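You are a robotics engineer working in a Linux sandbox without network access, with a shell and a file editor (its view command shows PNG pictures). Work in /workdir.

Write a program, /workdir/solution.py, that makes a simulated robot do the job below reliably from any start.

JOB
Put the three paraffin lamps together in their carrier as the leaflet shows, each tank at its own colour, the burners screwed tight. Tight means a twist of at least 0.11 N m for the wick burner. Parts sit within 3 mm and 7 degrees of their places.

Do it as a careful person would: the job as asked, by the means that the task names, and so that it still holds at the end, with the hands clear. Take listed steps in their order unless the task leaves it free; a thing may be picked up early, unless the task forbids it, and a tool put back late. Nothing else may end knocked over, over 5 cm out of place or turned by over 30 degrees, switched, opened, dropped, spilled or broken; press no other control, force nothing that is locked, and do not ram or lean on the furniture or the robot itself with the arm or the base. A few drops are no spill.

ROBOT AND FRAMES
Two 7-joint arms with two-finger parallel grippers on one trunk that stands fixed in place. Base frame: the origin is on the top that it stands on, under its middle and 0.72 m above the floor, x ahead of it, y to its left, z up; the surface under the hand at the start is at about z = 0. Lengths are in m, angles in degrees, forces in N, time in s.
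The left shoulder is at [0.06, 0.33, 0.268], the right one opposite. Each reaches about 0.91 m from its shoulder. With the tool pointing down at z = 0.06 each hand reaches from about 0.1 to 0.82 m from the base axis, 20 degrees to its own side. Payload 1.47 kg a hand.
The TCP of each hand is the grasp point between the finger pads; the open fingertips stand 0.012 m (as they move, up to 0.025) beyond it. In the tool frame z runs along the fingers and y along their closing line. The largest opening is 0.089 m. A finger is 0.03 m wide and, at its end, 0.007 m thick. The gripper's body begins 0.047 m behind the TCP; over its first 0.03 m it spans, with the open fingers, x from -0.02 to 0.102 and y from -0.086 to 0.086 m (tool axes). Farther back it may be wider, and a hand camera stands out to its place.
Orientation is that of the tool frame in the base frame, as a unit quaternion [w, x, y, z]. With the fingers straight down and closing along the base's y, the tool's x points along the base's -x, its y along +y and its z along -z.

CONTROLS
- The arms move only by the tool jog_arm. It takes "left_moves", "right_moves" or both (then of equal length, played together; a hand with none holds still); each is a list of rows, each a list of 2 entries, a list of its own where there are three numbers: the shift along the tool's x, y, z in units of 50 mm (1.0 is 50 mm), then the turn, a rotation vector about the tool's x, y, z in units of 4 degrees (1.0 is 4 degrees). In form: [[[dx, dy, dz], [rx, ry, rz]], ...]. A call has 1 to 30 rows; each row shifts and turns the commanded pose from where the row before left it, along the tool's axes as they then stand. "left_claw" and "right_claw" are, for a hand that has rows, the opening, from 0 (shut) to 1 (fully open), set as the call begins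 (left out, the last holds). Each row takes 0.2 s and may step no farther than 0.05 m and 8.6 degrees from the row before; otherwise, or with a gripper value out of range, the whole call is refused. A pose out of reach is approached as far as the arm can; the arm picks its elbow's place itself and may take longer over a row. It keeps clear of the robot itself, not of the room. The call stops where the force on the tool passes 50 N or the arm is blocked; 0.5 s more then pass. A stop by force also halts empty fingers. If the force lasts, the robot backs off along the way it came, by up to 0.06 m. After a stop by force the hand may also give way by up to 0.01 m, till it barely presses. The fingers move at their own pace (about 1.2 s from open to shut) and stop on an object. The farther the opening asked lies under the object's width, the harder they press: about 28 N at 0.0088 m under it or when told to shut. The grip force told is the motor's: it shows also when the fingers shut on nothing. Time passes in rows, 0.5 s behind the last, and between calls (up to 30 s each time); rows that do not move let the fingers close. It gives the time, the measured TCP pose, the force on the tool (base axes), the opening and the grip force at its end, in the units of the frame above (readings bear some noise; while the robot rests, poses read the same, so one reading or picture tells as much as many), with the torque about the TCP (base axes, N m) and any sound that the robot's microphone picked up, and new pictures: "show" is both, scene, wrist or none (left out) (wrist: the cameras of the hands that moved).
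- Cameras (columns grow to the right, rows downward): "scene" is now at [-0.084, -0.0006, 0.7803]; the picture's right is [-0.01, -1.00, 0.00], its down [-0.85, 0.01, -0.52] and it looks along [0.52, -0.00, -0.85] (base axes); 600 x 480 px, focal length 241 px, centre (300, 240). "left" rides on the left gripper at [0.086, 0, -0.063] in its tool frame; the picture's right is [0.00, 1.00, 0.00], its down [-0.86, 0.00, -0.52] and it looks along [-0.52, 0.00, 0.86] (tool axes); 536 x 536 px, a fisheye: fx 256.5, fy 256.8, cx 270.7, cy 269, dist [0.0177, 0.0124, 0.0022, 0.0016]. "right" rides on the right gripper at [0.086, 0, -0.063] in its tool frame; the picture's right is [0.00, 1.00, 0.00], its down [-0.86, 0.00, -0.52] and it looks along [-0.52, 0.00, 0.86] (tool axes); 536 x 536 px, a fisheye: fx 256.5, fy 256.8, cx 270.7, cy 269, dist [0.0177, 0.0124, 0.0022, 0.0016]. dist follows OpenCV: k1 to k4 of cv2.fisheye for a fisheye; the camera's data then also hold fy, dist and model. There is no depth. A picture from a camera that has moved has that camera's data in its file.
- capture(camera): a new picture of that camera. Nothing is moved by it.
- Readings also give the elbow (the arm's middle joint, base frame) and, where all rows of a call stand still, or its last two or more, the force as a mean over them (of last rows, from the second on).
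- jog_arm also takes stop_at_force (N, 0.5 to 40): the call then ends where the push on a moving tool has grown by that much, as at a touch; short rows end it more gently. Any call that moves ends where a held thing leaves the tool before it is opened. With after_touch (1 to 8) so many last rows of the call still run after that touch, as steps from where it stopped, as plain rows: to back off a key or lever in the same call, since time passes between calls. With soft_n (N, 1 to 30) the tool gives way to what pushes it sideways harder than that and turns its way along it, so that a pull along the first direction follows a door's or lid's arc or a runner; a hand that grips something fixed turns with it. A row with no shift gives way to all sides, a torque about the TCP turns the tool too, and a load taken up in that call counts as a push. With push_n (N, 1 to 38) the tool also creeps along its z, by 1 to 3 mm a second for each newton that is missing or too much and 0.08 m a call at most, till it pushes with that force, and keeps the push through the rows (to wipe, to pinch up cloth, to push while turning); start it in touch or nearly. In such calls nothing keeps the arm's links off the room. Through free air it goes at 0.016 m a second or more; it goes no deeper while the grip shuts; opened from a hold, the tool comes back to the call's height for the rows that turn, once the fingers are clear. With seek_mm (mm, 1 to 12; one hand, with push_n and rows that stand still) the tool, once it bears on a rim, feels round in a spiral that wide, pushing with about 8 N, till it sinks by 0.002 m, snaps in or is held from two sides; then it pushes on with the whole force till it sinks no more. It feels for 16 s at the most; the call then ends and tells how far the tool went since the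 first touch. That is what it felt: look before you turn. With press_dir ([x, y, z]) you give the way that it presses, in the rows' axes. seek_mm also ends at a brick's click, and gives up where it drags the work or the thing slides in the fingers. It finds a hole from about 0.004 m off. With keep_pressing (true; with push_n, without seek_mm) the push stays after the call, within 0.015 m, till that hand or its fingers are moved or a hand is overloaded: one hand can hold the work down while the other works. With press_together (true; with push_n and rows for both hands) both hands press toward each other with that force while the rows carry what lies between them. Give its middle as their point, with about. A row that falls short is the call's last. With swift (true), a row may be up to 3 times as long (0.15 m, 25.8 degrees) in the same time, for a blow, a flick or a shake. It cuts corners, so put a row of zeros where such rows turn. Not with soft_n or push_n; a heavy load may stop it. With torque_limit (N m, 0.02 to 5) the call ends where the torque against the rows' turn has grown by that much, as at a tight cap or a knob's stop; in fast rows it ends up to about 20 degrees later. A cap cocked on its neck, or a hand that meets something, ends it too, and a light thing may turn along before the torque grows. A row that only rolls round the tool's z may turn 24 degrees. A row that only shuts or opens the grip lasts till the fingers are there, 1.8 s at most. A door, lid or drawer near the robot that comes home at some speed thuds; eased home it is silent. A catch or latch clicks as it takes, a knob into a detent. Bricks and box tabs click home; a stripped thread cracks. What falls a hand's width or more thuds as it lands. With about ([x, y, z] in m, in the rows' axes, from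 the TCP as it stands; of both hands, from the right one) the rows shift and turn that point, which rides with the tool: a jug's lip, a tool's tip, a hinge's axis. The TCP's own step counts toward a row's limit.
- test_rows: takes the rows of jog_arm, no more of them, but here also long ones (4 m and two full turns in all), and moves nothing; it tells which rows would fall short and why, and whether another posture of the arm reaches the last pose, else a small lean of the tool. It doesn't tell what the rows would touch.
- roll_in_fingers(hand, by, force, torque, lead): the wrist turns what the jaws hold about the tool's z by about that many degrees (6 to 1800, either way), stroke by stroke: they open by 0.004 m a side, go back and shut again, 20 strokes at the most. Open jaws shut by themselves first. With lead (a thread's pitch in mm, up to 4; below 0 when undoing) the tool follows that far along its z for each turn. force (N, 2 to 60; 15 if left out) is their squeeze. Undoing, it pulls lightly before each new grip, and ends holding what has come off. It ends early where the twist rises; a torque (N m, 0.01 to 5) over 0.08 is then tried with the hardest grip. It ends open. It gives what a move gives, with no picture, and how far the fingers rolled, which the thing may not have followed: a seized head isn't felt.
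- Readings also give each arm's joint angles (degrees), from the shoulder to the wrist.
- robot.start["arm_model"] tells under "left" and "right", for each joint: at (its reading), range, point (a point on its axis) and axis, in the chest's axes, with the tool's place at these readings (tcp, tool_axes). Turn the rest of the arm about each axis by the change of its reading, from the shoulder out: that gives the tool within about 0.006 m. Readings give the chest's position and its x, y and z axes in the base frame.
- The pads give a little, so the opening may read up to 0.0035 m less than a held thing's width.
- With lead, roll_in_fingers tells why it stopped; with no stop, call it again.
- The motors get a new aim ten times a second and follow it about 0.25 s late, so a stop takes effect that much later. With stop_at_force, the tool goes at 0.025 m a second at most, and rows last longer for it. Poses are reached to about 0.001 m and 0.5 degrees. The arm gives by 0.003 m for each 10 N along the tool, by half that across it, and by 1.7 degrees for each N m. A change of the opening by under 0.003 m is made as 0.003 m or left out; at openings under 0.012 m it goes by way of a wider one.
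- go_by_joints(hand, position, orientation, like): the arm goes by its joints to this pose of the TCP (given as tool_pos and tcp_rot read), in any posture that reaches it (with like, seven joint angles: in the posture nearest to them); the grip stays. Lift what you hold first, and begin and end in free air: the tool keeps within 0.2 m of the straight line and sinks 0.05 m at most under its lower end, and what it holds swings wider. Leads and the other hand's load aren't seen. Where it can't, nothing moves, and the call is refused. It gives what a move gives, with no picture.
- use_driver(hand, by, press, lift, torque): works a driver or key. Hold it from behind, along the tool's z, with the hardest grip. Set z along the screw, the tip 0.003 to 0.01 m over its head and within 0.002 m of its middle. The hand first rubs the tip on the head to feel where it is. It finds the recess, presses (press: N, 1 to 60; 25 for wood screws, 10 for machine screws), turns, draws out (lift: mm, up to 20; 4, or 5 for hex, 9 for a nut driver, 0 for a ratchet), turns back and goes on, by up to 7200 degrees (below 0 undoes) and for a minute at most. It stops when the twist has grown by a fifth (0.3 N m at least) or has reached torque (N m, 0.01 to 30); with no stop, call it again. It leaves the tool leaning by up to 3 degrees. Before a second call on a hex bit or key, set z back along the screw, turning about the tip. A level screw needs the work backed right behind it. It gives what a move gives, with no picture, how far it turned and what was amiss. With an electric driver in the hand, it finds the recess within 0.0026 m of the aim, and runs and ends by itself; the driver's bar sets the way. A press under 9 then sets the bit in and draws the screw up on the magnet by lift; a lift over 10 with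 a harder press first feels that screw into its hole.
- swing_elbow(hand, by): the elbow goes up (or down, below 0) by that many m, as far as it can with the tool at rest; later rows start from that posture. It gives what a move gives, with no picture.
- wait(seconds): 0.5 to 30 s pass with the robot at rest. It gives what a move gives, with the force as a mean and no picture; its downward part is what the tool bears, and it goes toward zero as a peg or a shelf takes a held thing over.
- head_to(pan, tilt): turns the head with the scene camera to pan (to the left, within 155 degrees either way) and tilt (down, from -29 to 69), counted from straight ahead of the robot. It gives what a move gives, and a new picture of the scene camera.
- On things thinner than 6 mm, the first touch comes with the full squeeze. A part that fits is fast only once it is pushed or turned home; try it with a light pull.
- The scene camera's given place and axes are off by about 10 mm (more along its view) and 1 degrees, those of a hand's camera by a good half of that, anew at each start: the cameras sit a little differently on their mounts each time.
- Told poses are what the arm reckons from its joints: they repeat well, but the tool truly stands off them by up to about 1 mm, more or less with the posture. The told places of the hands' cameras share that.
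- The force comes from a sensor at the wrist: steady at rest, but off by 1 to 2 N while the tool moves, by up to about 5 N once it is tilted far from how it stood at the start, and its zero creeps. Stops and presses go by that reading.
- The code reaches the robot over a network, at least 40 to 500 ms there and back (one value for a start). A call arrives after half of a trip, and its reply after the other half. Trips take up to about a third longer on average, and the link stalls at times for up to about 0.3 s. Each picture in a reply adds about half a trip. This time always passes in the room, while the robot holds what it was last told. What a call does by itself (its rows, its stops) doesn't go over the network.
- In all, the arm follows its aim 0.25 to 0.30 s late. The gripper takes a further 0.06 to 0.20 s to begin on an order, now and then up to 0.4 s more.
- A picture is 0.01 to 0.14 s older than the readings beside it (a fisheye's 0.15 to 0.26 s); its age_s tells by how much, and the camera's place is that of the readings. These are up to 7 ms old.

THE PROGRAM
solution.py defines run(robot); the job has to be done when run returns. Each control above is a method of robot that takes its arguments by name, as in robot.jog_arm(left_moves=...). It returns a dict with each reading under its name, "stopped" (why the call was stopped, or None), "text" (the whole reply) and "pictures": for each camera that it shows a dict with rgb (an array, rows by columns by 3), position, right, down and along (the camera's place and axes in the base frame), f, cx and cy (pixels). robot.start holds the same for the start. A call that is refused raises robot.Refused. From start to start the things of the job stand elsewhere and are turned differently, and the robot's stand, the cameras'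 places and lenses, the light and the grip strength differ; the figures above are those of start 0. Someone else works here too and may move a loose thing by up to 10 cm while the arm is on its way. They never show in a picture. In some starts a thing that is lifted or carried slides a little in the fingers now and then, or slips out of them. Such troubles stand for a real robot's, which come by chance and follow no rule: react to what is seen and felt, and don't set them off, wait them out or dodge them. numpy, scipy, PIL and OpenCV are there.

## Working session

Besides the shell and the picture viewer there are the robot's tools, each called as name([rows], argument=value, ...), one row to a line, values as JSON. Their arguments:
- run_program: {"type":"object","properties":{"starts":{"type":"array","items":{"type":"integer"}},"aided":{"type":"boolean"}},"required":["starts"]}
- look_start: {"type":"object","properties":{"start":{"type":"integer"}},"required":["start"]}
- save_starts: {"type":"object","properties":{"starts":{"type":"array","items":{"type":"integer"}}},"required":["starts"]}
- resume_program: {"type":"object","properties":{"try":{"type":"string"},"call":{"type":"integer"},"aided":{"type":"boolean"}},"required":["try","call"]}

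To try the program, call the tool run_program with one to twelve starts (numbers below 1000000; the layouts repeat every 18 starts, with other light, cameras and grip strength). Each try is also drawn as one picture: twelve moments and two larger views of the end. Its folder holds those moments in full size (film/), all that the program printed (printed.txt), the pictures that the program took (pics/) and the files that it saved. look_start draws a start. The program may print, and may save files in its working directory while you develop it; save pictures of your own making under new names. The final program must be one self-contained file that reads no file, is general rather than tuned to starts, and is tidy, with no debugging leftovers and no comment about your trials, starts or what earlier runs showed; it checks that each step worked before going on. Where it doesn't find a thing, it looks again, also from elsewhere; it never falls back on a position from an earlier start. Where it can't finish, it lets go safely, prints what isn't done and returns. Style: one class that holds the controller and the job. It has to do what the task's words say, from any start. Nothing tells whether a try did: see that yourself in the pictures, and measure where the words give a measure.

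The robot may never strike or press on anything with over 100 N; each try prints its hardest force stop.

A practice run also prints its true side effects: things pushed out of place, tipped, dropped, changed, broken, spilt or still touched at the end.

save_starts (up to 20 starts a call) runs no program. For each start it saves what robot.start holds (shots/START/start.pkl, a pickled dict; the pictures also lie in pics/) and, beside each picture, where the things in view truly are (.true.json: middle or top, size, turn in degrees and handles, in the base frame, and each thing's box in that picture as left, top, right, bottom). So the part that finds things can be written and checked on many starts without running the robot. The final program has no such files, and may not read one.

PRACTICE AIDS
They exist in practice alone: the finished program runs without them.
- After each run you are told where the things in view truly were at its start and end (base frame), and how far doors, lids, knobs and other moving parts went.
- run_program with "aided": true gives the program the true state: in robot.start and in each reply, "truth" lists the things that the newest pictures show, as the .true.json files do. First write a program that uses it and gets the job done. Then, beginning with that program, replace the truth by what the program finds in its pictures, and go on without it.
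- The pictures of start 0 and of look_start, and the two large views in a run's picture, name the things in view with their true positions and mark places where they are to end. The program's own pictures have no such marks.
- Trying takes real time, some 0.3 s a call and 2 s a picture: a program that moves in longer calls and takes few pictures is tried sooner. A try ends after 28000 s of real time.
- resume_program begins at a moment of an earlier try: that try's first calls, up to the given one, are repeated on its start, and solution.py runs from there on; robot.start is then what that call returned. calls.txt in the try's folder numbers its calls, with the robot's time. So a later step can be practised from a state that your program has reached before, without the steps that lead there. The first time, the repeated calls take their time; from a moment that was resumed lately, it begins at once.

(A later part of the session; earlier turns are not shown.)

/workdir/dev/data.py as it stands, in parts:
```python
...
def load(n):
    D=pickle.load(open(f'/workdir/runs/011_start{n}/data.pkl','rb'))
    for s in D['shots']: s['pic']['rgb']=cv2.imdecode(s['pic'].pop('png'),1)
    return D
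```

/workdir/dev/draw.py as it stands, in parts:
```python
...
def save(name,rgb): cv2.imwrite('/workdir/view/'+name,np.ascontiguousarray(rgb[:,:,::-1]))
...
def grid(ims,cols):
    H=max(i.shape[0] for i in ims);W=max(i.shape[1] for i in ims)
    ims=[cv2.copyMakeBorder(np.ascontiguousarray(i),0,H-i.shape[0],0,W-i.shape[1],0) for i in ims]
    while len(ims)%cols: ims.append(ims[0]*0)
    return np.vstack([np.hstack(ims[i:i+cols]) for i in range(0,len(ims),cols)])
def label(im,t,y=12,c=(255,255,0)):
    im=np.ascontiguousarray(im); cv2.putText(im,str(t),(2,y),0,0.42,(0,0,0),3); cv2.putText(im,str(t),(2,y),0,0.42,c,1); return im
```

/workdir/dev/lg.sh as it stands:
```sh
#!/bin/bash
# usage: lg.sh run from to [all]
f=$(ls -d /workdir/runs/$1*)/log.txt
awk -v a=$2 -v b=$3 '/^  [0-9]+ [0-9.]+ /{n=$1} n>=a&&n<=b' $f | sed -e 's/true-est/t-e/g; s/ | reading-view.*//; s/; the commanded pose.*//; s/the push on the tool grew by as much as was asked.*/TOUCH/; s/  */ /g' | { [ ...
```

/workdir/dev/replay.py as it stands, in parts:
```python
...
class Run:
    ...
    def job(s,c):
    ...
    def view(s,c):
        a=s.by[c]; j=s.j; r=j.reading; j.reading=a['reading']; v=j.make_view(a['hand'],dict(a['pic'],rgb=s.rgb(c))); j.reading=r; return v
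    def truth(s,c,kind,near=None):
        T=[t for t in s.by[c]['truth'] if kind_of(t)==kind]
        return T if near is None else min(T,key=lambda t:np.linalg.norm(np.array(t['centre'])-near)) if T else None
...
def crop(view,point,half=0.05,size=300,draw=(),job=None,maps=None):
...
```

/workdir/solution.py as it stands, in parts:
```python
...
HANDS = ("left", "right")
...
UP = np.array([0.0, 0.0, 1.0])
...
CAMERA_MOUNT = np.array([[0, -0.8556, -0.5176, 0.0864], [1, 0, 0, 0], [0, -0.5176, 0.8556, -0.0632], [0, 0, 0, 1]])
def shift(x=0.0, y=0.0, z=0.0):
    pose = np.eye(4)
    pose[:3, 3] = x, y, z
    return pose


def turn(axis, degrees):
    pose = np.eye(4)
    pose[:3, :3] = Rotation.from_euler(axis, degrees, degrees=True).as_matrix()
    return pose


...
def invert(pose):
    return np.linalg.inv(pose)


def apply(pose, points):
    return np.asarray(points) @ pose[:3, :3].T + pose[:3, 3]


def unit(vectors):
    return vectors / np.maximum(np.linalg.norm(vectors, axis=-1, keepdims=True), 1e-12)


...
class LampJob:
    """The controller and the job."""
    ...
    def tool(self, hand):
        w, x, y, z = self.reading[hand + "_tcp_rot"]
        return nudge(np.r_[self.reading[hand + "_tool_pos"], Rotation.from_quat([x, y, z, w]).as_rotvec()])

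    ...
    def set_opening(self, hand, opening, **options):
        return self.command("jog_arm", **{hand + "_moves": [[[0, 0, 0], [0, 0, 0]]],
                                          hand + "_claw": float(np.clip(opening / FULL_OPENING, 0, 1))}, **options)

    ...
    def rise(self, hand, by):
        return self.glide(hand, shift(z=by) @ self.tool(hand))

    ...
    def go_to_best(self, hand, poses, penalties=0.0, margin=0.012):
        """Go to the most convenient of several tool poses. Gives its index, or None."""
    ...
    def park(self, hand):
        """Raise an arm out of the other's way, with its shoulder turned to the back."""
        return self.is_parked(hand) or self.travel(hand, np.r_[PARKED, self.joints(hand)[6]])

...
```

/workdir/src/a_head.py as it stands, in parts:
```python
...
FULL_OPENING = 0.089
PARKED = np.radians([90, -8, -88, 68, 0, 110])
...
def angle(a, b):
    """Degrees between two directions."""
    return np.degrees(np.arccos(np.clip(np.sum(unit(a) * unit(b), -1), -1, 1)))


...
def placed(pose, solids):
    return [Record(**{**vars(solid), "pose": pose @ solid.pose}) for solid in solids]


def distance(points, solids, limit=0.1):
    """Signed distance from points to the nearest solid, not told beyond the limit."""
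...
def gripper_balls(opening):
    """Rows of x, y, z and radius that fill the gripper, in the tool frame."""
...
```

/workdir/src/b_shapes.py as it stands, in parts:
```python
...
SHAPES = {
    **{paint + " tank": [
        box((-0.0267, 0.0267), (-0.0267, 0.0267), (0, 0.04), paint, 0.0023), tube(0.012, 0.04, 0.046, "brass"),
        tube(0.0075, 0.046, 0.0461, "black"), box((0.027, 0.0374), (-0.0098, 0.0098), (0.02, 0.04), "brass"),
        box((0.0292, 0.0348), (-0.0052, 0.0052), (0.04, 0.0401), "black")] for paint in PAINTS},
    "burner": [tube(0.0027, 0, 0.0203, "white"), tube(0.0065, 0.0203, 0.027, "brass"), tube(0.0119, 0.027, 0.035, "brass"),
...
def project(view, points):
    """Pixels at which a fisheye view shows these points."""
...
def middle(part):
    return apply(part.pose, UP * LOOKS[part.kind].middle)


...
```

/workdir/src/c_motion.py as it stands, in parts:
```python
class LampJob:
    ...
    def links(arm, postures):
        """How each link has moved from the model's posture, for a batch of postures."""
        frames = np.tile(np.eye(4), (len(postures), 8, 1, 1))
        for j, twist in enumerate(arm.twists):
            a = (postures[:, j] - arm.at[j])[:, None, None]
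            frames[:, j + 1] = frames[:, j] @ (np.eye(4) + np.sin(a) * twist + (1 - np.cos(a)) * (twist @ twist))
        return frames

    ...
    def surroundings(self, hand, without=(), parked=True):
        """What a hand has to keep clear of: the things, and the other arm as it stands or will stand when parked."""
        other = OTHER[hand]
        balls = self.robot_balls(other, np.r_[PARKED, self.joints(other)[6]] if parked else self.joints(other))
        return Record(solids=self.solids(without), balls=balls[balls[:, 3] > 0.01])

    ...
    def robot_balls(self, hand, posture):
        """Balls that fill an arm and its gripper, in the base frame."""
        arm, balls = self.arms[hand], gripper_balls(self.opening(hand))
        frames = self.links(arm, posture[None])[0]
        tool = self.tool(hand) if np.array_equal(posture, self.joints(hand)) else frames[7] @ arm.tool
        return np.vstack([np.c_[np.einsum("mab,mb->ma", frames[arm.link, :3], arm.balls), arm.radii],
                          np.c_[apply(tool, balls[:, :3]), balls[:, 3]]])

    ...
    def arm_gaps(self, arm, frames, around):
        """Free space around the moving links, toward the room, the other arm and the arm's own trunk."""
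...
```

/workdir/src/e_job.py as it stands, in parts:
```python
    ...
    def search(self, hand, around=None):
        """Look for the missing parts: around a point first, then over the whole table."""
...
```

View /workdir/view/a.png

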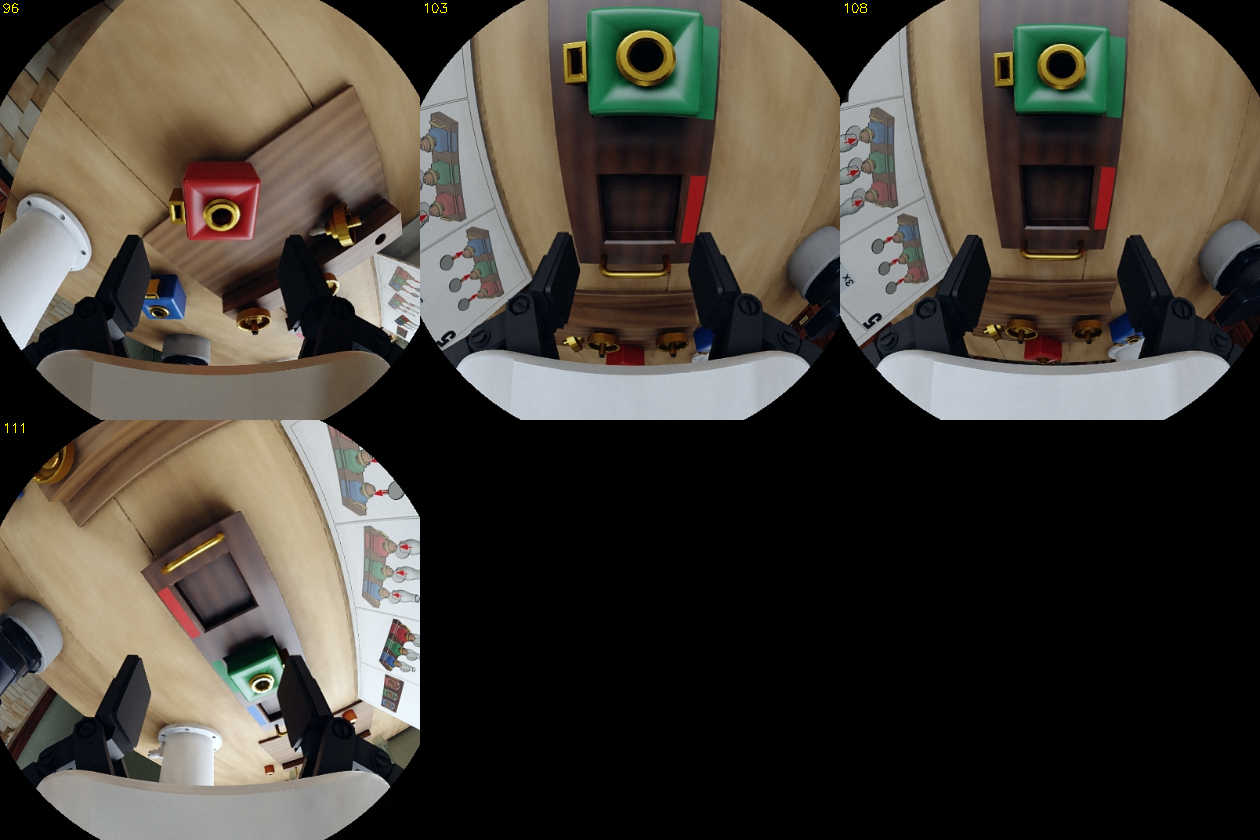

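```bash
cd /workdir; dev/lg.sh 013_start38 54 58 all | cut -c1-200; dev/lg.sh 013_start38 59 121 | head -8| cut -c1-200; dev/lg.sh 013_start52 152 163 | cut -c1-170;  dev/lg.sh 013_start39 94 108 | grep -v BASE| cut -c1-170;  dev/lg.sh 013_start39 128 153 |grep -v BASE| cut -c1-170; python - <<'E'
exec(open('/workdir/dev/replay.py').read())
R=Run('013_start38'); cs=[c for c in R.by if 59<c<72]; print(cs); ims=[]
t=R.truth(cs[0],'blue tank'); print(t)
for c in cs[:3]:
    j=R.job(c); v=R.view(c); ims.append(label(crop(v,np.array(t[0]['centre']),.13,400),c))
R=Run('013_start43'); Q=np.array([.507,.138,.016]); cs=sorted(R.by,key=lambda c:np.linalg.norm(R.by[c]['pic']['position']-Q)+angle(Q-R.by[c]['pic']['position'],np.array(R.by[c]['pic']['along']))/200)[:3]
for c in cs:
    j=R.job(c); v=R.view(c); ims.append(label(crop(v,Q,.15,400),c))
save('a.png',grid(ims,3))
E
```

```text
 54 108.2 jog_ l [0.2881, 0.4866, 0.049] [-40, -15, 6, 168, 3, 28, 139] w 0.0739 F [-0.3, 0.0, 0.3] {'stop_at_force': 8} 
 55 110.2 jog_ l [0.288, 0.4866, 0.0489] [-40, -15, 6, 168, 3, 28, 139] w 0.0644 F [-0.2, 0.4, 0.3] {'left_claw': 0.0} 
GRASP True 0.0644 [-0.2 0.0 0.2]<0.0 -0.1 0.0> t-e [0.2 0.7 -0.2] tilt 0/0.1 yaw 176/-184.0
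 56 111.4 jog_ l [0.2881, 0.486, 0.099] [-39, -26, 6, 165, 4, 41, 139] w 0.0644 F [-0.1, 0.0, -1.2] 
 57 114.2 go_b l [0.4116, 0.2763, 0.1298] [-1, -14, 11, 148, 2, 45, 55] w 0.0364 F [-0.2, 0.4, 0.5] stopped (left hand): the held thing left the tool
** STOPPED 57 go_by_joints stopped (left hand): the held thing left the tool
** NOROUTE 57 left
[ 41. 7. 14. 134. -3. 39. -33.]
 58 115.5 jog_ l [0.4111, 0.2771, 0.1796] [-1, -19, 10, 144, 2, 55, 55] w 0.0 F [-0.2, 0.2, 0.2] 
** SEARCH 59 {'blue tank': 1}
** -> 88 {}
INSTALL blue tank 179.8
PLAN blue tank [0.361 0.24 0.031] tilt 136 None cpu 13.0
** NOPLAN 88 blue tank
INSTALL green tank 179.8
PLAN green tank [0.595 0.482 0.021] tilt 0 ('left', 'pitch', 0, 'cost 4.2', True, True) cpu 0.1
IDENT green tank 0.68 t-e [-0.2 0.6 0.5] tilt 0/0.0 yaw -67/-66.6
IDENT burner 0.40 t-e [-2.3 0.6 -2.8] tilt 0/8.4 yaw 19/-104.4
PLAN burner [0.306 0.111 0.081] tilt 8 ('left', 'pitch', 0, 'cost 2.6', True, True) cpu 0.1
GRASP True 0.0429 [0.0 0.0 0.0]<0.0 0.1 -0.0> t-e [-1.7 0.7 2.6] tilt 0/8.5 yaw 20/-104.6
BASE red tank True [0.7 -0.1 -0.0]<0.0 0.0 -0.0> like 0.02 t-e [-7.1 2.0 39.0] tilt 8/0.0 yaw -95/-89.8
HELD burner prior: t-e [-1.6 0.5 3.1] tilt 8/0.1 yaw 15/-109.9 | moved [0.0 0.0 0.9] foot [0.0 0.0 0.9] like 0.21
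LOWER burner gap 18.5 off [-0.9 -0.6] t-e [-1.9 1.6 -1.5] tilt 10/0.1 yaw 15/-109.9
** rim 161 burner 18
BASE red tank True [0.5 0.1 -0.0]<0.0 0.0 -0.0> like 0.02 t-e [-8.6 1.9 35.0] tilt 10/0.0 yaw -97/-89.8
HELD burner prior: t-e [-2.4 0.4 1.9] tilt 10/0.1 yaw 15/-109.9 | moved [-0.0 0.0 0.1] foot [-0.0 0.0 0.1] like 0.17
HELD red tank prior: t-e [0.3 0.2 -0.7] tilt 1/0.3 yaw -90/-90.1 | moved [0.2 0.1 0.1] foot [0.3 0.1 0.1] like 0.45
LOWER red tank gap 8.9 off [0.8 -1.3] t-e [-0.5 -0.2 0.0] tilt 2/0.3 yaw -90/-89.6
** rim 97 tank 9
HELD red tank prior: t-e [0.4 -0.4 -0.2] tilt 2/0.3 yaw -90/-89.6 | moved [0.1 0.0 -0.0] foot [0.1 0.0 -0.0] like 0.45
LOWER red tank gap 7.7 off [1.1 -0.5] t-e [-0.2 0.1 0.3] tilt 3/0.2 yaw -89/-89.3
** rim 101 tank 8
HELD red tank prior: t-e [-0.4 -0.2 -0.5] tilt 3/0.1 yaw -89/-89.2 | moved [0.0 -0.0 -0.2] foot [0.0 -0.0 -0.2] like 0.44
LOWER red tank gap 8.6 off [1.0 -0.2] t-e [0.2 -0.1 0.4] tilt 3/0.3 yaw -89/-89.3
** rim 105 tank 9
HELD red tank prior: t-e [0.2 0.4 -0.5] tilt 3/0.1 yaw -89/-89.2 | moved [0.0 0.0 -0.1] foot [0.0 0.0 -0.1] like 0.44
IDENT burner 0.68 t-e [0.6 0.2 -0.5] tilt 0/0.0 yaw -89/-90.0
PLAN burner [0.321 0.401 0.051] tilt 0 ('left', 'pitch', 0, 'cost 3.0', True, True) cpu 0.2
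GRASP True 0.0423 [0.3 0.0 0.3]<0.0 0.2 -0.0> t-e [-0.2 0.1 0.5] tilt 0/0.0 yaw -90/-89.9
HELD burner prior: t-e [6.1 -0.1 0.3] tilt 0/0.2 yaw -150/-148.9 | moved [0.3 -0.0 3.5] foot [0.3 -0.0 3.5] like 0.21
LOWER burner gap 24.0 off [-0.1 -0.6] t-e [-3.7 -3.7 3.0] tilt 0/0.2 yaw -150/-148.9
** rim 140 burner 24
HELD burner prior: t-e [5.0 0.2 -3.1] tilt 0/0.3 yaw -150/-148.9 | moved [0.1 0.0 0.4] foot [0.1 0.0 0.4] like 0.26
LOWER burner gap 23.3 off [0.4 -1.0] t-e [-4.0 -3.2 3.7] tilt 0/0.2 yaw -150/-148.9
** rim 144 burner 23
HELD burner prior: t-e [5.2 -0.6 -3.3] tilt 0/0.2 yaw -150/-149.0 | moved [0.0 0.0 0.0] foot [0.0 0.0 0.0] like 0.26
LOWER burner gap 23.6 off [-0.1 0.4] t-e [-3.9 -2.9 3.4] tilt 0/0.2 yaw -150/-148.4
** rim 148 burner 24
HELD burner prior: t-e [5.2 0.3 -4.3] tilt 0/0.2 yaw -150/-148.5 | moved [0.0 0.0 -0.1] foot [0.0 0.0 -0.1] like 0.26
LOWER burner gap 3.5 off [0.7 -0.2] t-e [-4.3 -3.7 3.4] tilt 0/0.2 yaw -150/-148.4
TEXT clock: 421.5 left_tool_pos: [0.2539, 0.1158, 0.0953] left_tcp_rot: [0.0, 0.57, 0.822, -0.005] left_contact_force: [0.0, 0.1, 0.5] left_mean force: [0.25, 0.02, 0.73]
[61, 63, 66, 69, 71]
[{'name': 'blue lamp tank', 'centre': [0.356, 0.242, 0.03], 'size': [0.054, 0.064, 0.046], 'yaw': -103.0, 'tilt': 142, 'foot_top_z': [-0.005, 0.065]}]
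```

View /workdir/view/a.png

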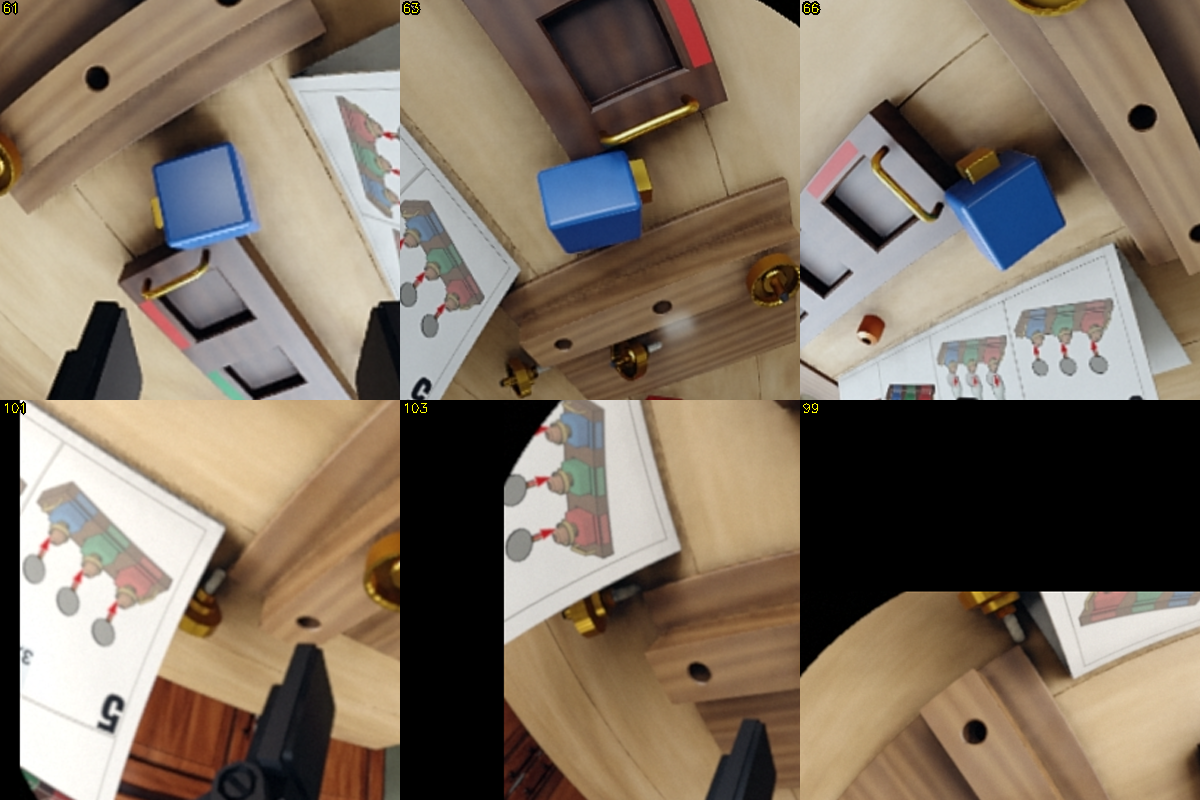

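```bash
cd /workdir; cat > dev/stats.py <<'E'
import re,glob,sys,numpy as np
np.set_printoptions(precision=2,suppress=True,linewidth=200)
num=r'(-?[\d.]+)'; V=r'\[%s %s %s\]'%(num,num,num); S={}
for d in sorted(glob.glob(f'/workdir/runs/{sys.argv[1]}*')):
    first=False; n=0
    for l in open(d+'/log.txt'):
        m=re.match(r'  (\d+) ',l)
        if m: n=int(m[1])
        if l.startswith('GRASP True'): first=True; g=re.search('true-est '+V+r' tilt (\d+)/'+num,l)
        if l.startswith('HELD') and first:
            m=re.search(r'HELD (.*) prior: true-est '+V+r' tilt (\d+)/'+num+r'.*moved '+V+r'.*like '+num,l)
            if not m: continue
            k=m[1].split()[-1]; e=np.array(m.groups()[1:4],float); mv=np.array(m.groups()[6:9],float); ge=np.array(g.groups()[:3],float) if g else e*0
            if np.abs(e-ge).max()>2 : print('SLIDE',d[-11:],n,k,'grasp',ge,'held',e,'tilt',g and g[4],g and g[5],'->',m[5],m[6],'moved',mv,m[10])
            else: S.setdefault(k,[]).append(np.r_[e,e-mv])
        if l.startswith('LOWER') and first:
            first=False; m=re.search(r'LOWER (.*) gap '+num,l); S.setdefault('gap '+m[1].split()[-1],[]).append([float(m[2])])
for k,v in S.items():
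    v=np.array(v)
    if k[:3]=='gap': print(k,np.sort(v[:,0]).round().astype(int))
    else: print(k,len(v),'mean',v.mean(0),'sd',v.std(0))
E
python dev/stats.py 013; grep -h -A1 "SCREW" runs/013*/log.txt | grep SCREW | sort | uniq -c | sort -k5 -n | awk '{printf "%s:%s/%s ",$1,$3,$5}'; grep -h '^TEXT' runs/013_start39/log.txt | sed -n '1p;2p' | sed 's/.*head pan/head pan/' | cut -c1-100; grep -h '^TEXT' runs/013_start40/log.txt | tail -2 | cut -c1-60,700-
```

```text
SLIDE 013_start36 83 tank grasp [ 0.3 -0.1  0. ] held [-0.7 -0.   5.8] tilt 10 10.2 -> 1 0.3 moved [0.4 0.2 5.2] 0.50
SLIDE 013_start39 63 tank grasp [ 0.6  0.  -1. ] held [1.1 0.5 5.8] tilt 12 11.5 -> 0 0.1 moved [0.4 0.1 5.2] 0.38
SLIDE 013_start39 79 tank grasp [ 0.3 -0.  -1.3] held [-0.  -0.2  4. ] tilt 15 15.0 -> 0 0.1 moved [0.2 0.  4. ] 0.59
SLIDE 013_start39 138 burner grasp [-0.2  0.1  0.5] held [ 6.1 -0.1  0.3] tilt 0 0.0 -> 0 0.2 moved [ 0.3 -0.   3.5] 0.21
SLIDE 013_start47 272 reflector grasp [-2.3 -0.1 -1.4] held [-1.4 -0.   3.3] tilt 0 1.5 -> 2 0.0 moved [0. 0. 0.] 0.08
SLIDE 013_start49 79 tank grasp [-0.6 -0.7 -0.2] held [-0.8  0.4  5.3] tilt 0 0.1 -> 1 0.1 moved [0.3 0.1 4.8] 0.52
SLIDE 013_start49 276 reflector grasp [-0.5 -1.  -1.5] held [0.8 0.7 4.6] tilt 0 0.5 -> 1 0.1 moved [-0.   0.  -0.2] 0.14
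SLIDE 013_start51 85 tank grasp [ 0.6 -0.2 -0.1] held [1.6 0.2 5.3] tilt 0 0.2 -> 2 0.3 moved [0.8 0.2 4.9] 0.43
SLIDE 013_start51 103 tank grasp [-0.3  0.6  0.1] held [-329.   -11.2   40.5] tilt 0 0.0 -> 0 0.1 moved [0.1 0.  0.6] 0.03
SLIDE 013_start52 61 tank grasp [ 0.4 -0.6 -0.5] held [-0.2 -0.8  3.3] tilt 0 0.2 -> 0 0.2 moved [ 0.1 -0.1  2.9] 0.40
SLIDE 013_start52 106 burner grasp [-0.2  0.2  0.3] held [ 1.9 -0.   1.6] tilt 0 0.1 -> 0 0.2 moved [ 0.2 -0.   1.9] 0.46
tank 30 mean [ 0.12 -0.04 -0.33  0.07 -0.1  -0.06] sd [0.68 0.52 0.44 0.61 0.48 0.51]
gap tank [-6  0  0  0  0  0  0  0  0  0  0  0  0  0  0  0  0  0  0  0  0  0  0  0  0  0  0  0  0  0  0  0  1  1  1  6  9]
burner 40 mean [ 0.16 -0.12  0.27  0.18 -0.14  0.13] sd [0.77 0.48 0.82 0.76 0.48 0.6 ]
gap burner [-6 -6  4  4  4  4  4  4  4  5  5  5  5  5  5  5  5  5  5  5  5  5  5  5  5  5  6  6  6 16 16 18 18 20 23 23 23 23 24 35 40 41]
dome 24 mean [-0.1   0.07 -0.04 -0.07  0.06  0.28] sd [0.9  0.48 0.57 0.86 0.48 0.57]
gap dome [-1 -1  0  0  0  0  0  0  0  0  0  0  0  0  0  0  0  1  1  1  1  1  1  1]
reflector 13 mean [-1.43 -0.08 -0.9  -1.43 -0.08 -0.92] sd [1.63 0.53 0.95 1.63 0.53 0.95]
gap reflector [-3 -1 -1 -1 -1  0  0  0  0  0  0  1  4  5 15]
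chimney 10 mean [-0.07  0.14  0.03 -0.09  0.16  0.21] sd [1.01 0.24 1.06 0.94 0.22 0.84]
gap chimney [ 0  0  0  1  1  1  2 18 19 19]
2:True/2.4 1:True/2.5 1:False/2.7 1:True/2.7 1:True/2.8 1:True/3.1 2:True/3.4 1:True/3.5 2:True/3.7 4:True/3.8 1:True/3.9 1:True/4.0 1:True/4.1 3:True/4.2 1:True/4.3 1:True/4.5 1:True/4.9 1:True/5.2 TEXT clock: 314.8 left_tool_pos: [0.2559, 0.0189, 0.0919] left_tcp_rot: [0.0, -0.167, 0.986, 0.0] le
TEXT clock: 421.5 left_tool_pos: [0.2539, 0.1158, 0.0953] left_tcp_rot: [0.0, 0.57, 0.822, -0.005] l
TEXT clock: 379.4 left_tool_pos: [0.2554, -0.082, 0.0831] le[0.113, -0.3729, 0.558] chest position: [0.0002, 0.0001, 0.2678] chest axes: [[1.0, 0.0, 0.0], [0.0, 1.0, 0.0], [0.0, 0.0, 1.0]] head pan, tilt: [-5.9, 58.6] fingers rolled: 60.0 strokes: 1 stopped: the gri
TEXT clock: 400.3 left_tool_pos: [0.2554, -0.0825, 0.0821] l.113, -0.3729, 0.558] chest position: [0.0002, 0.0001, 0.2678] chest axes: [[1.0, 0.0, 0.0], [0.0, 1.0, 0.0], [0.0, 0.0, 1.0]] head pan, tilt: [-5.9, 58.6] fingers rolled: 180.0 strokes: 2 stopped: the grip
```

```bash
cd /workdir; cp solution.py dev/sol013.py; cat > dev/t_curt.py <<'E'
import pickle
def run(robot):
    j=LampJob(robot); out=[]
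    for hand in HANDS:
        if j.tool(hand)[2,3]<0.32: j.rise(hand,0.33-j.tool(hand)[2,3])
    c=[t for t in robot.start['truth'] if 'carrier' in t['name']][0]['centre']
    j.room.pose=shift(c[0],c[1]); j.things+=[j.room,Record(kind='leaflet',pose=shift(c[0]+0.133,c[1]))]
    j.park('right')
    for pan in (-120,-60):
        out.append(robot.head_to(pan=pan,tilt=25)['pictures']['scene'])
    robot.head_to(pan=0,tilt=58)
    for eye,at in (((0.2,-0.3,0.42),(-0.45,-0.55,0.3)),((0.0,0.05,0.42),(-0.45,-0.55,0.3)),((-0.1,-0.15,0.42),(0.55,-0.55,0.3))):
        eye,at=apply(j.room.pose,[eye,at]); z=unit(at-eye); x=unit(np.cross(z,UP)); P=shift(*eye); P[:3,:3]=np.c_[x,np.cross(z,x),z]
        if j.go_to_best('left',[P@turn('z',a)@invert(CAMERA_MOUNT) for a in range(0,360,30)]) is not None:
            out.append(j.set_opening('left',0.089,show='wrist')['pictures']['left'])
    pickle.dump((c,out),open('curt.pkl','wb')); print(len(out))
E
cat src/[a-z]_*.py dev/t_curt.py > solution.py
```

```text
(no output)
```

run_program(starts=[39], aided=true)

```text
start 39: the program crashed; ended at 7 s after 5 calls; force stops 0; side effects: none; picture: runs/014_start39/film.png
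truly, at the start (base frame, m): lamp carrier middle [0.26, 0.115, 0.026], turned -90.0 degrees; red lamp tank middle [0.322, 0.581, 0.027], turned -26.0 degrees; flame dome middle [0.349, 0.038, 0.013], turned 172.0 degrees; glass chimney middle [0.056, -0.22, 0.048], turned 139.0 degrees; reflector middle [0.211, -0.287, 0.055], turned -90.0 degrees; green lamp tank middle [0.449, 0.572, 0.029], turned 43.0 degrees; flame dome middle [0.465, -0.335, 0.013], turned 154.0 degrees; glass chimney middle [0.3, -0.203, 0.056], turned -90.0 degrees; reflector middle [0.299, -0.287, 0.055], turned -90.0 degrees; blue lamp tank middle [0.206, 0.567, 0.029], turned 103.0 degrees; flame dome middle [0.344, -0.068, 0.013], turned 166.0 degrees; glass chimney middle [0.455, -0.403, 0.048], turned 34.0 degrees; reflector middle [0.387, -0.287, 0.055], turned -90.0 degrees; wick burner middle [0.234, 0.4, 0.041], turned -89.0 degrees; wick burner middle [0.322, 0.401, 0.041], turned -89.0 degrees; wick burner middle [0.492, 0.401, 0.016], turned 54.0 degrees
truly, at the end (base frame, m): lamp carrier middle [0.26, 0.115, 0.026], turned -90.0 degrees; red lamp tank middle [0.322, 0.581, 0.027], turned -26.0 degrees; flame dome middle [0.349, 0.038, 0.013], turned 172.0 degrees; glass chimney middle [0.056, -0.22, 0.048], turned 139.0 degrees; reflector middle [0.211, -0.287, 0.055], turned -90.0 degrees; green lamp tank middle [0.449, 0.572, 0.029], turned 43.0 degrees; flame dome middle [0.465, -0.335, 0.013], turned 154.0 degrees; glass chimney middle [0.3, -0.203, 0.056], turned -90.0 degrees; reflector middle [0.299, -0.287, 0.055], turned -90.0 degrees; blue lamp tank middle [0.206, 0.567, 0.029], turned 103.0 degrees; flame dome middle [0.344, -0.068, 0.013], turned 166.0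 degrees; glass chimney middle [0.455, -0.403, 0.048], turned 34.0 degrees; reflector middle [0.387, -0.287, 0.055], turned -90.0 degrees; wick burner middle [0.234, 0.4, 0.041], turned -89.0 degrees; wick burner middle [0.322, 0.401, 0.041], turned -89.0 degrees; wick burner middle [0.492, 0.401, 0.016], turned 54.0 degrees
Traceback (most recent call last):
  File "solution.py", line 1321, in run
    out.append(robot.head_to(pan=pan,tilt=25)['pictures']['scene'])
               ~~~~~~~~~~~~~^^^^^^^^^^^^^^^^^
Refused: no such method
```

```bash
cd /workdir; python - <<'E'
s=open('dev/t_curt.py').read()
a=s.index("    for pan in"); b=s.index("    for eye,at")
open('dev/t_curt.py','w').write(s[:a]+s[b:])
E
cat src/[a-z]_*.py dev/t_curt.py > solution.py
```

```text
(no output)
```

run_program(starts=[39], aided=true)

```text
start 39: the program ran to its end; ended at 23 s after 12 calls; force stops 0; side effects: none; picture: runs/015_start39/film.png
truly, at the start (base frame, m): lamp carrier middle [0.26, 0.115, 0.026], turned -90.0 degrees; red lamp tank middle [0.322, 0.581, 0.027], turned -26.0 degrees; flame dome middle [0.349, 0.038, 0.013], turned 172.0 degrees; glass chimney middle [0.056, -0.22, 0.048], turned 139.0 degrees; reflector middle [0.211, -0.287, 0.055], turned -90.0 degrees; green lamp tank middle [0.449, 0.572, 0.029], turned 43.0 degrees; flame dome middle [0.465, -0.335, 0.013], turned 154.0 degrees; glass chimney middle [0.3, -0.203, 0.056], turned -90.0 degrees; reflector middle [0.299, -0.287, 0.055], turned -90.0 degrees; blue lamp tank middle [0.206, 0.567, 0.029], turned 103.0 degrees; flame dome middle [0.344, -0.068, 0.013], turned 166.0 degrees; glass chimney middle [0.455, -0.403, 0.048], turned 34.0 degrees; reflector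 middle [0.387, -0.287, 0.055], turned -90.0 degrees; wick burner middle [0.234, 0.4, 0.041], turned -89.0 degrees; wick burner middle [0.322, 0.401, 0.041], turned -89.0 degrees; wick burner middle [0.492, 0.401, 0.016], turned 54.0 degrees
truly, at the end (base frame, m): lamp carrier middle [0.26, 0.115, 0.026], turned -90.0 degrees; red lamp tank middle [0.322, 0.581, 0.027], turned -26.0 degrees; flame dome middle [0.349, 0.038, 0.013], turned 172.0 degrees; glass chimney middle [0.056, -0.22, 0.048], turned 139.0 degrees; reflector middle [0.211, -0.287, 0.055], turned -90.0 degrees; green lamp tank middle [0.449, 0.572, 0.029], turned 43.0 degrees; flame dome middle [0.465, -0.335, 0.013], turned 154.0 degrees; glass chimney middle [0.3, -0.203, 0.056], turned -90.0 degrees; reflector middle [0.299, -0.287, 0.055], turned -90.0 degrees; flame dome middle [0.344, -0.068, 0.013], turned 166.0 degrees; glass chimney middle [0.455, -0.403, 0.048], turned 34.0 degrees; reflector middle [0.387, -0.287, 0.055], turned -90.0 degrees; wick burner middle [0.234, 0.4, 0.041], turned -89.0 degrees; wick burner middle [0.322, 0.401, 0.041], turned -89.0 degrees; wick burner middle [0.492, 0.401, 0.016], turned 54.0 degrees; left curtain middle [0.84, -0.435, 0.698], slid to 0.4809 (shut 0.0, open 0.566)
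truly, parts that move: left curtain slides from 0 (shut) to 566 (open) mm: 480.9 at the start, 480.9 to 480.9 on the way, 480.9 at the end
3
```

```bash
cd /workdir; python - <<'E'
exec(open('/workdir/dev/replay.py').read())
c,P=pickle.load(open('runs/015_start39/curt.pkl','rb')); room=shift(c[0],c[1]); ims=[]
for f in sorted(glob.glob('runs/015_start39/pics/*.json')):
    pass
for p in P:
    T=shift(*p['position']); T[:3,:3]=np.array([p['right'],p['down'],p['along']]).T
    v=Record(pose=T,lens=np.r_[p['dist'][::-1],1],focal=np.array([p['f'],p['fy']]),centre=np.array([p['cx'],p['cy']])); im=np.ascontiguousarray(p['rgb'])
    im=cv2.resize(im,None,fx=1.5,fy=1.5,interpolation=cv2.INTER_CUBIC)
    for (x,y),col in (((-.42,-.5),(255,0,0)),((-.42,-.6),(255,128,0)),((-.6,-.5),(255,0,255)),((.5,-.5),(0,0,255)),((.5,-.6),(0,255,255))):
        px=project(v,apply(room,[[x,y,z] for z in np.linspace(0,.8,30)]))*1.5+.25
        for a,b in px: cv2.circle(im,(int(a),int(b)),1,col,-1)
    print(apply(invert(room),T[:3,3])); ims.append(im[60:640,60:760])
save('a.png',grid(ims,2))
E
grep -o '"name": "[a-z ]*curtain[^}]*}' runs/015_start39/pics/*.json | cut -c1-420 | head -3
```

```text
[ 0.1992 -0.3     0.4203]
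[-0.0009  0.0503  0.4203]
[-0.1006 -0.1499  0.4201]
```

View /workdir/view/a.png

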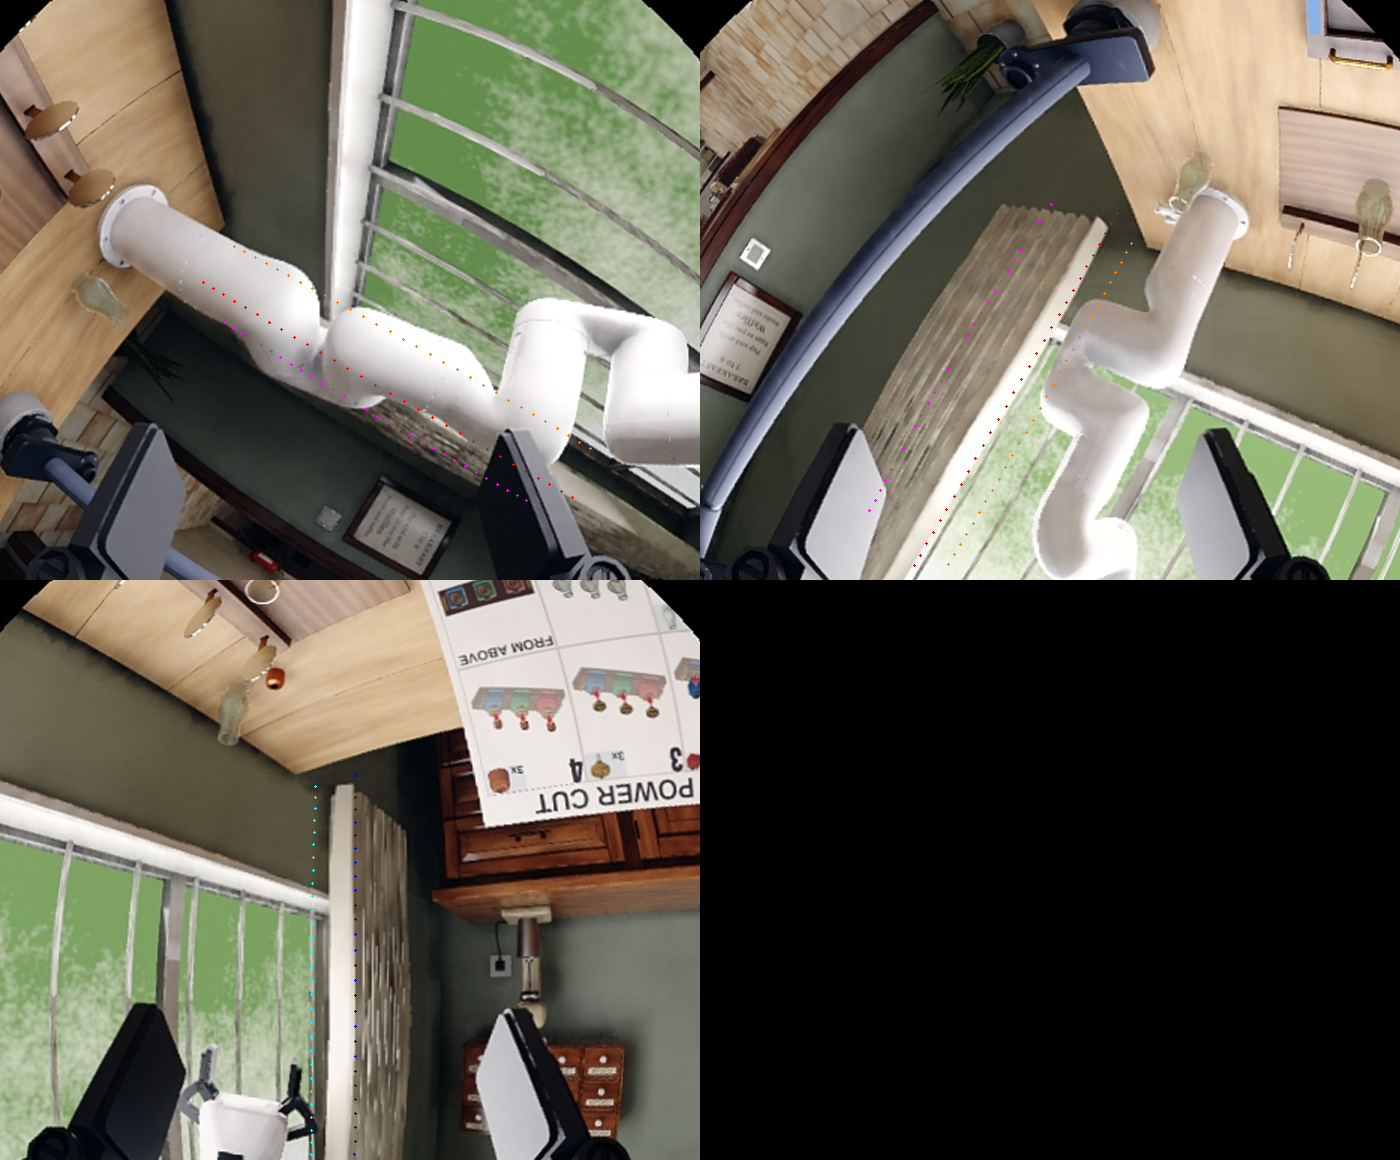

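```bash
cd /workdir; export OMP_NUM_THREADS=1; python - <<'E'
exec(open('/workdir/dev/replay.py').read())
R=Run('013_start39'); j=R.job(288); arm=j.arms['right']; ar=Record(solids=placed(j.room.pose,SHAPES['room'][5:]),balls=np.array([[9,9,9,.1]]))
for q in ([-12,-71,5,152,14,106,-127],[-16,-70,6,151,15,106,-130],[-12,-69,5,149,13,106,-127],[-16,-67,15,146,16,98,-51],[-31,-49,7,115,14,122,-127],list(np.degrees(PARKED))+[0]):
    b=j.robot_balls('right',np.radians(q)); g=distance(b[:,:3],ar.solids,.3)-b[:,3]; i=g.argmin(); print(q,g[i].round(4),apply(invert(j.room.pose),b[i,:3]),b[i,3],arm.link[i] if i<len(arm.link) else 'hand')
R=Run('013_start44'); j=R.job(151); st=placed(np.eye(4),SHAPES['stand']); arm=j.arms['left']
for q in ([-14,28,-37,154,41,85,151],[-13,28,-38,154,40,86,150]):
    q=np.radians(q); b=j.robot_balls('left',q); g=distance(b[:,:3],st,.3)-b[:,3]; n=len(arm.link); g[:n][arm.link<3]=1; i=g.argmin(); print(g[i].round(4),b[i],arm.link[i] if i<n else 'hand')
    G=j.arm_gaps(arm,j.links(arm,q[None]),j.surroundings('left'))[0]; print(G.min(),G.argmin(),len(G),(arm.link>0).sum(),arm.link[arm.link>0][G.argmin()] if G.argmin()<(arm.link>0).sum() else 'own', np.sort(G)[:6])
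print([(t.kind,middle(t).round(3)) for t in j.things if t.kind=='burner'])
E
```

```text
[-12, -71, 5, 152, 14, 106, -127] -0.0034 [-0.4647 -0.4534  0.4185] 0.049999999999999996 3
[-16, -70, 6, 151, 15, 106, -130] 0.0153 [-0.4615 -0.4347  0.424 ] 0.049999999999999996 3
[-12, -69, 5, 149, 13, 106, -127] -0.0045 [-0.4595 -0.4545  0.4274] 0.049999999999999996 3
[-16, -67, 15, 146, 16, 98, -51] 0.0217 [-0.4472 -0.4283  0.4454] 0.049999999999999996 3
[-31, -49, 7, 115, 14, 122, -127] 0.0518 [-0.3863 -0.404   0.5059] 0.049999999999999996 3
[np.float64(90.0), np.float64(-8.0), np.float64(-88.0), np.float64(68.0), np.float64(0.0), np.float64(110.0), 0] 0.1081 [-0.2625 -0.4504  0.3069] 0.056999999999999995 2
0.0232 [0.1328 0.392  0.0362 0.015 ] hand
0.010920009797348404 47 67 34 own [0.0109 0.0113 0.014  0.0236 0.0299 0.0323]
0.0236 [0.1302 0.3921 0.0389 0.015 ] hand
0.008977449613423005 46 67 34 own [0.009  0.0092 0.0111 0.0205 0.0274 0.0304]
[('burner', array([ 0.256, -0.131,  0.073])), ('burner', array([0.184, 0.301, 0.029])), ('burner', array([ 0.256, -0.035,  0.073]))]
```

```bash
cd /workdir; export OMP_NUM_THREADS=1; python - <<'E'
exec(open('/workdir/dev/replay.py').read())
import re
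rows=[]
for d in sorted(glob.glob('runs/013_start*')):
    R=Run(d[5:]); j=R.job(R.snaps[-1]['call'])
    for l in open(d+'/log.txt'):
        m=re.match(r'  (\d+) [\d.]+ (\w+) ([lr]) \[(.*?)\] \[(.*?)\] w ([\d.]+)',l)
        if m:
            h='left' if m[3]=='l' else 'right'; arm=j.arms[h]; q=np.radians(eval(m[5])); fr=j.links(arm,q[None])[0]
            c=np.einsum('mab,mb->ma',fr[arm.link,:3],arm.balls); hb=gripper_balls(FULL_OPENING); idx=np.flatnonzero(hb[:,3]>.01); hb=hb[idx]
            e=np.r_[c[arm.link>=5],apply(fr[7]@arm.tool,hb[:,:3])]; r=np.r_[arm.radii[arm.link>=5],hb[:,3]+.008]; inner=np.flatnonzero(arm.link<=2)
            G=np.linalg.norm(e[:,None]-c[inner],axis=2)-arm.radii[inner]-r[:,None]; a,b=np.unravel_index(G.argmin(),G.shape); no=(arm.link>=5).sum()
            rows.append((round(G.min(),3),d[-2:],int(m[1]),m[2],h[0],'link%d'%arm.link[arm.link>=5][a] if a<no else hb[a-no].round(3).tolist(),'vs',int(arm.link[inner[b]]),c[inner[b]][2].round(2),m[6]))
rows.sort(key=lambda r:r[0]); seen=set()
for r in rows[:200]:
    k=(r[1],str(r[5]),r[7])
    if k not in seen and len(seen)<18: print(*r)
    seen.add(k)
E
```

```text
0.009 44 162 jog_ l [0.0, 0.063, -0.049, 0.015] vs 0 0.04 0.0524
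0.011 44 152 jog_ l [0.0, 0.074, -0.058, 0.015] vs 0 0.04 0.0524
0.017 39 361 jog_ r [0.0, -0.052, -0.04, 0.015] vs 1 0.27 0.0597
0.021 36 443 jog_ l [0.0, 0.074, -0.058, 0.015] vs 0 0.09 0.0522
0.023 36 354 jog_ r [0.0, -0.074, -0.058, 0.015] vs 0 0.09 0.0522
0.024 51 412 go_b l [0.0, 0.052, -0.04, 0.015] vs 1 0.27 0.0636
0.025 44 148 go_b l [0.0, -0.063, -0.049, 0.015] vs 0 0.18 0.0636
0.028 36 348 go_b r [0.093, 0.0, -0.072, 0.022] vs 1 0.27 0.0522
0.028 44 155 go_b l [0.0, -0.074, -0.058, 0.015] vs 0 0.22 0.0524
0.029 36 335 go_b r [0.0, -0.074, -0.058, 0.015] vs 1 0.27 0.0888
0.029 39 117 jog_ l link5 vs 0 0.27 0.0519
0.031 44 208 go_b l [0.093, 0.0, -0.072, 0.022] vs 0 0.22 0.0524
0.032 40 395 go_b r [-0.032, -0.015, -0.1, 0.028] vs 0 0.22 0.0888
0.032 51 22 go_b r [0.0, 0.074, -0.058, 0.015] vs 0 0.18 0.0887
0.035 39 269 go_b r [0.0, 0.074, -0.058, 0.015] vs 1 0.27 0.0597
0.035 44 55 jog_ l link5 vs 0 0.27 0.074
0.036 37 204 go_b r [-0.032, -0.015, -0.1, 0.028] vs 1 0.27 0.0367
0.036 50 191 jog_ r [0.093, 0.0, -0.072, 0.022] vs 0 0.18 0.0367
```

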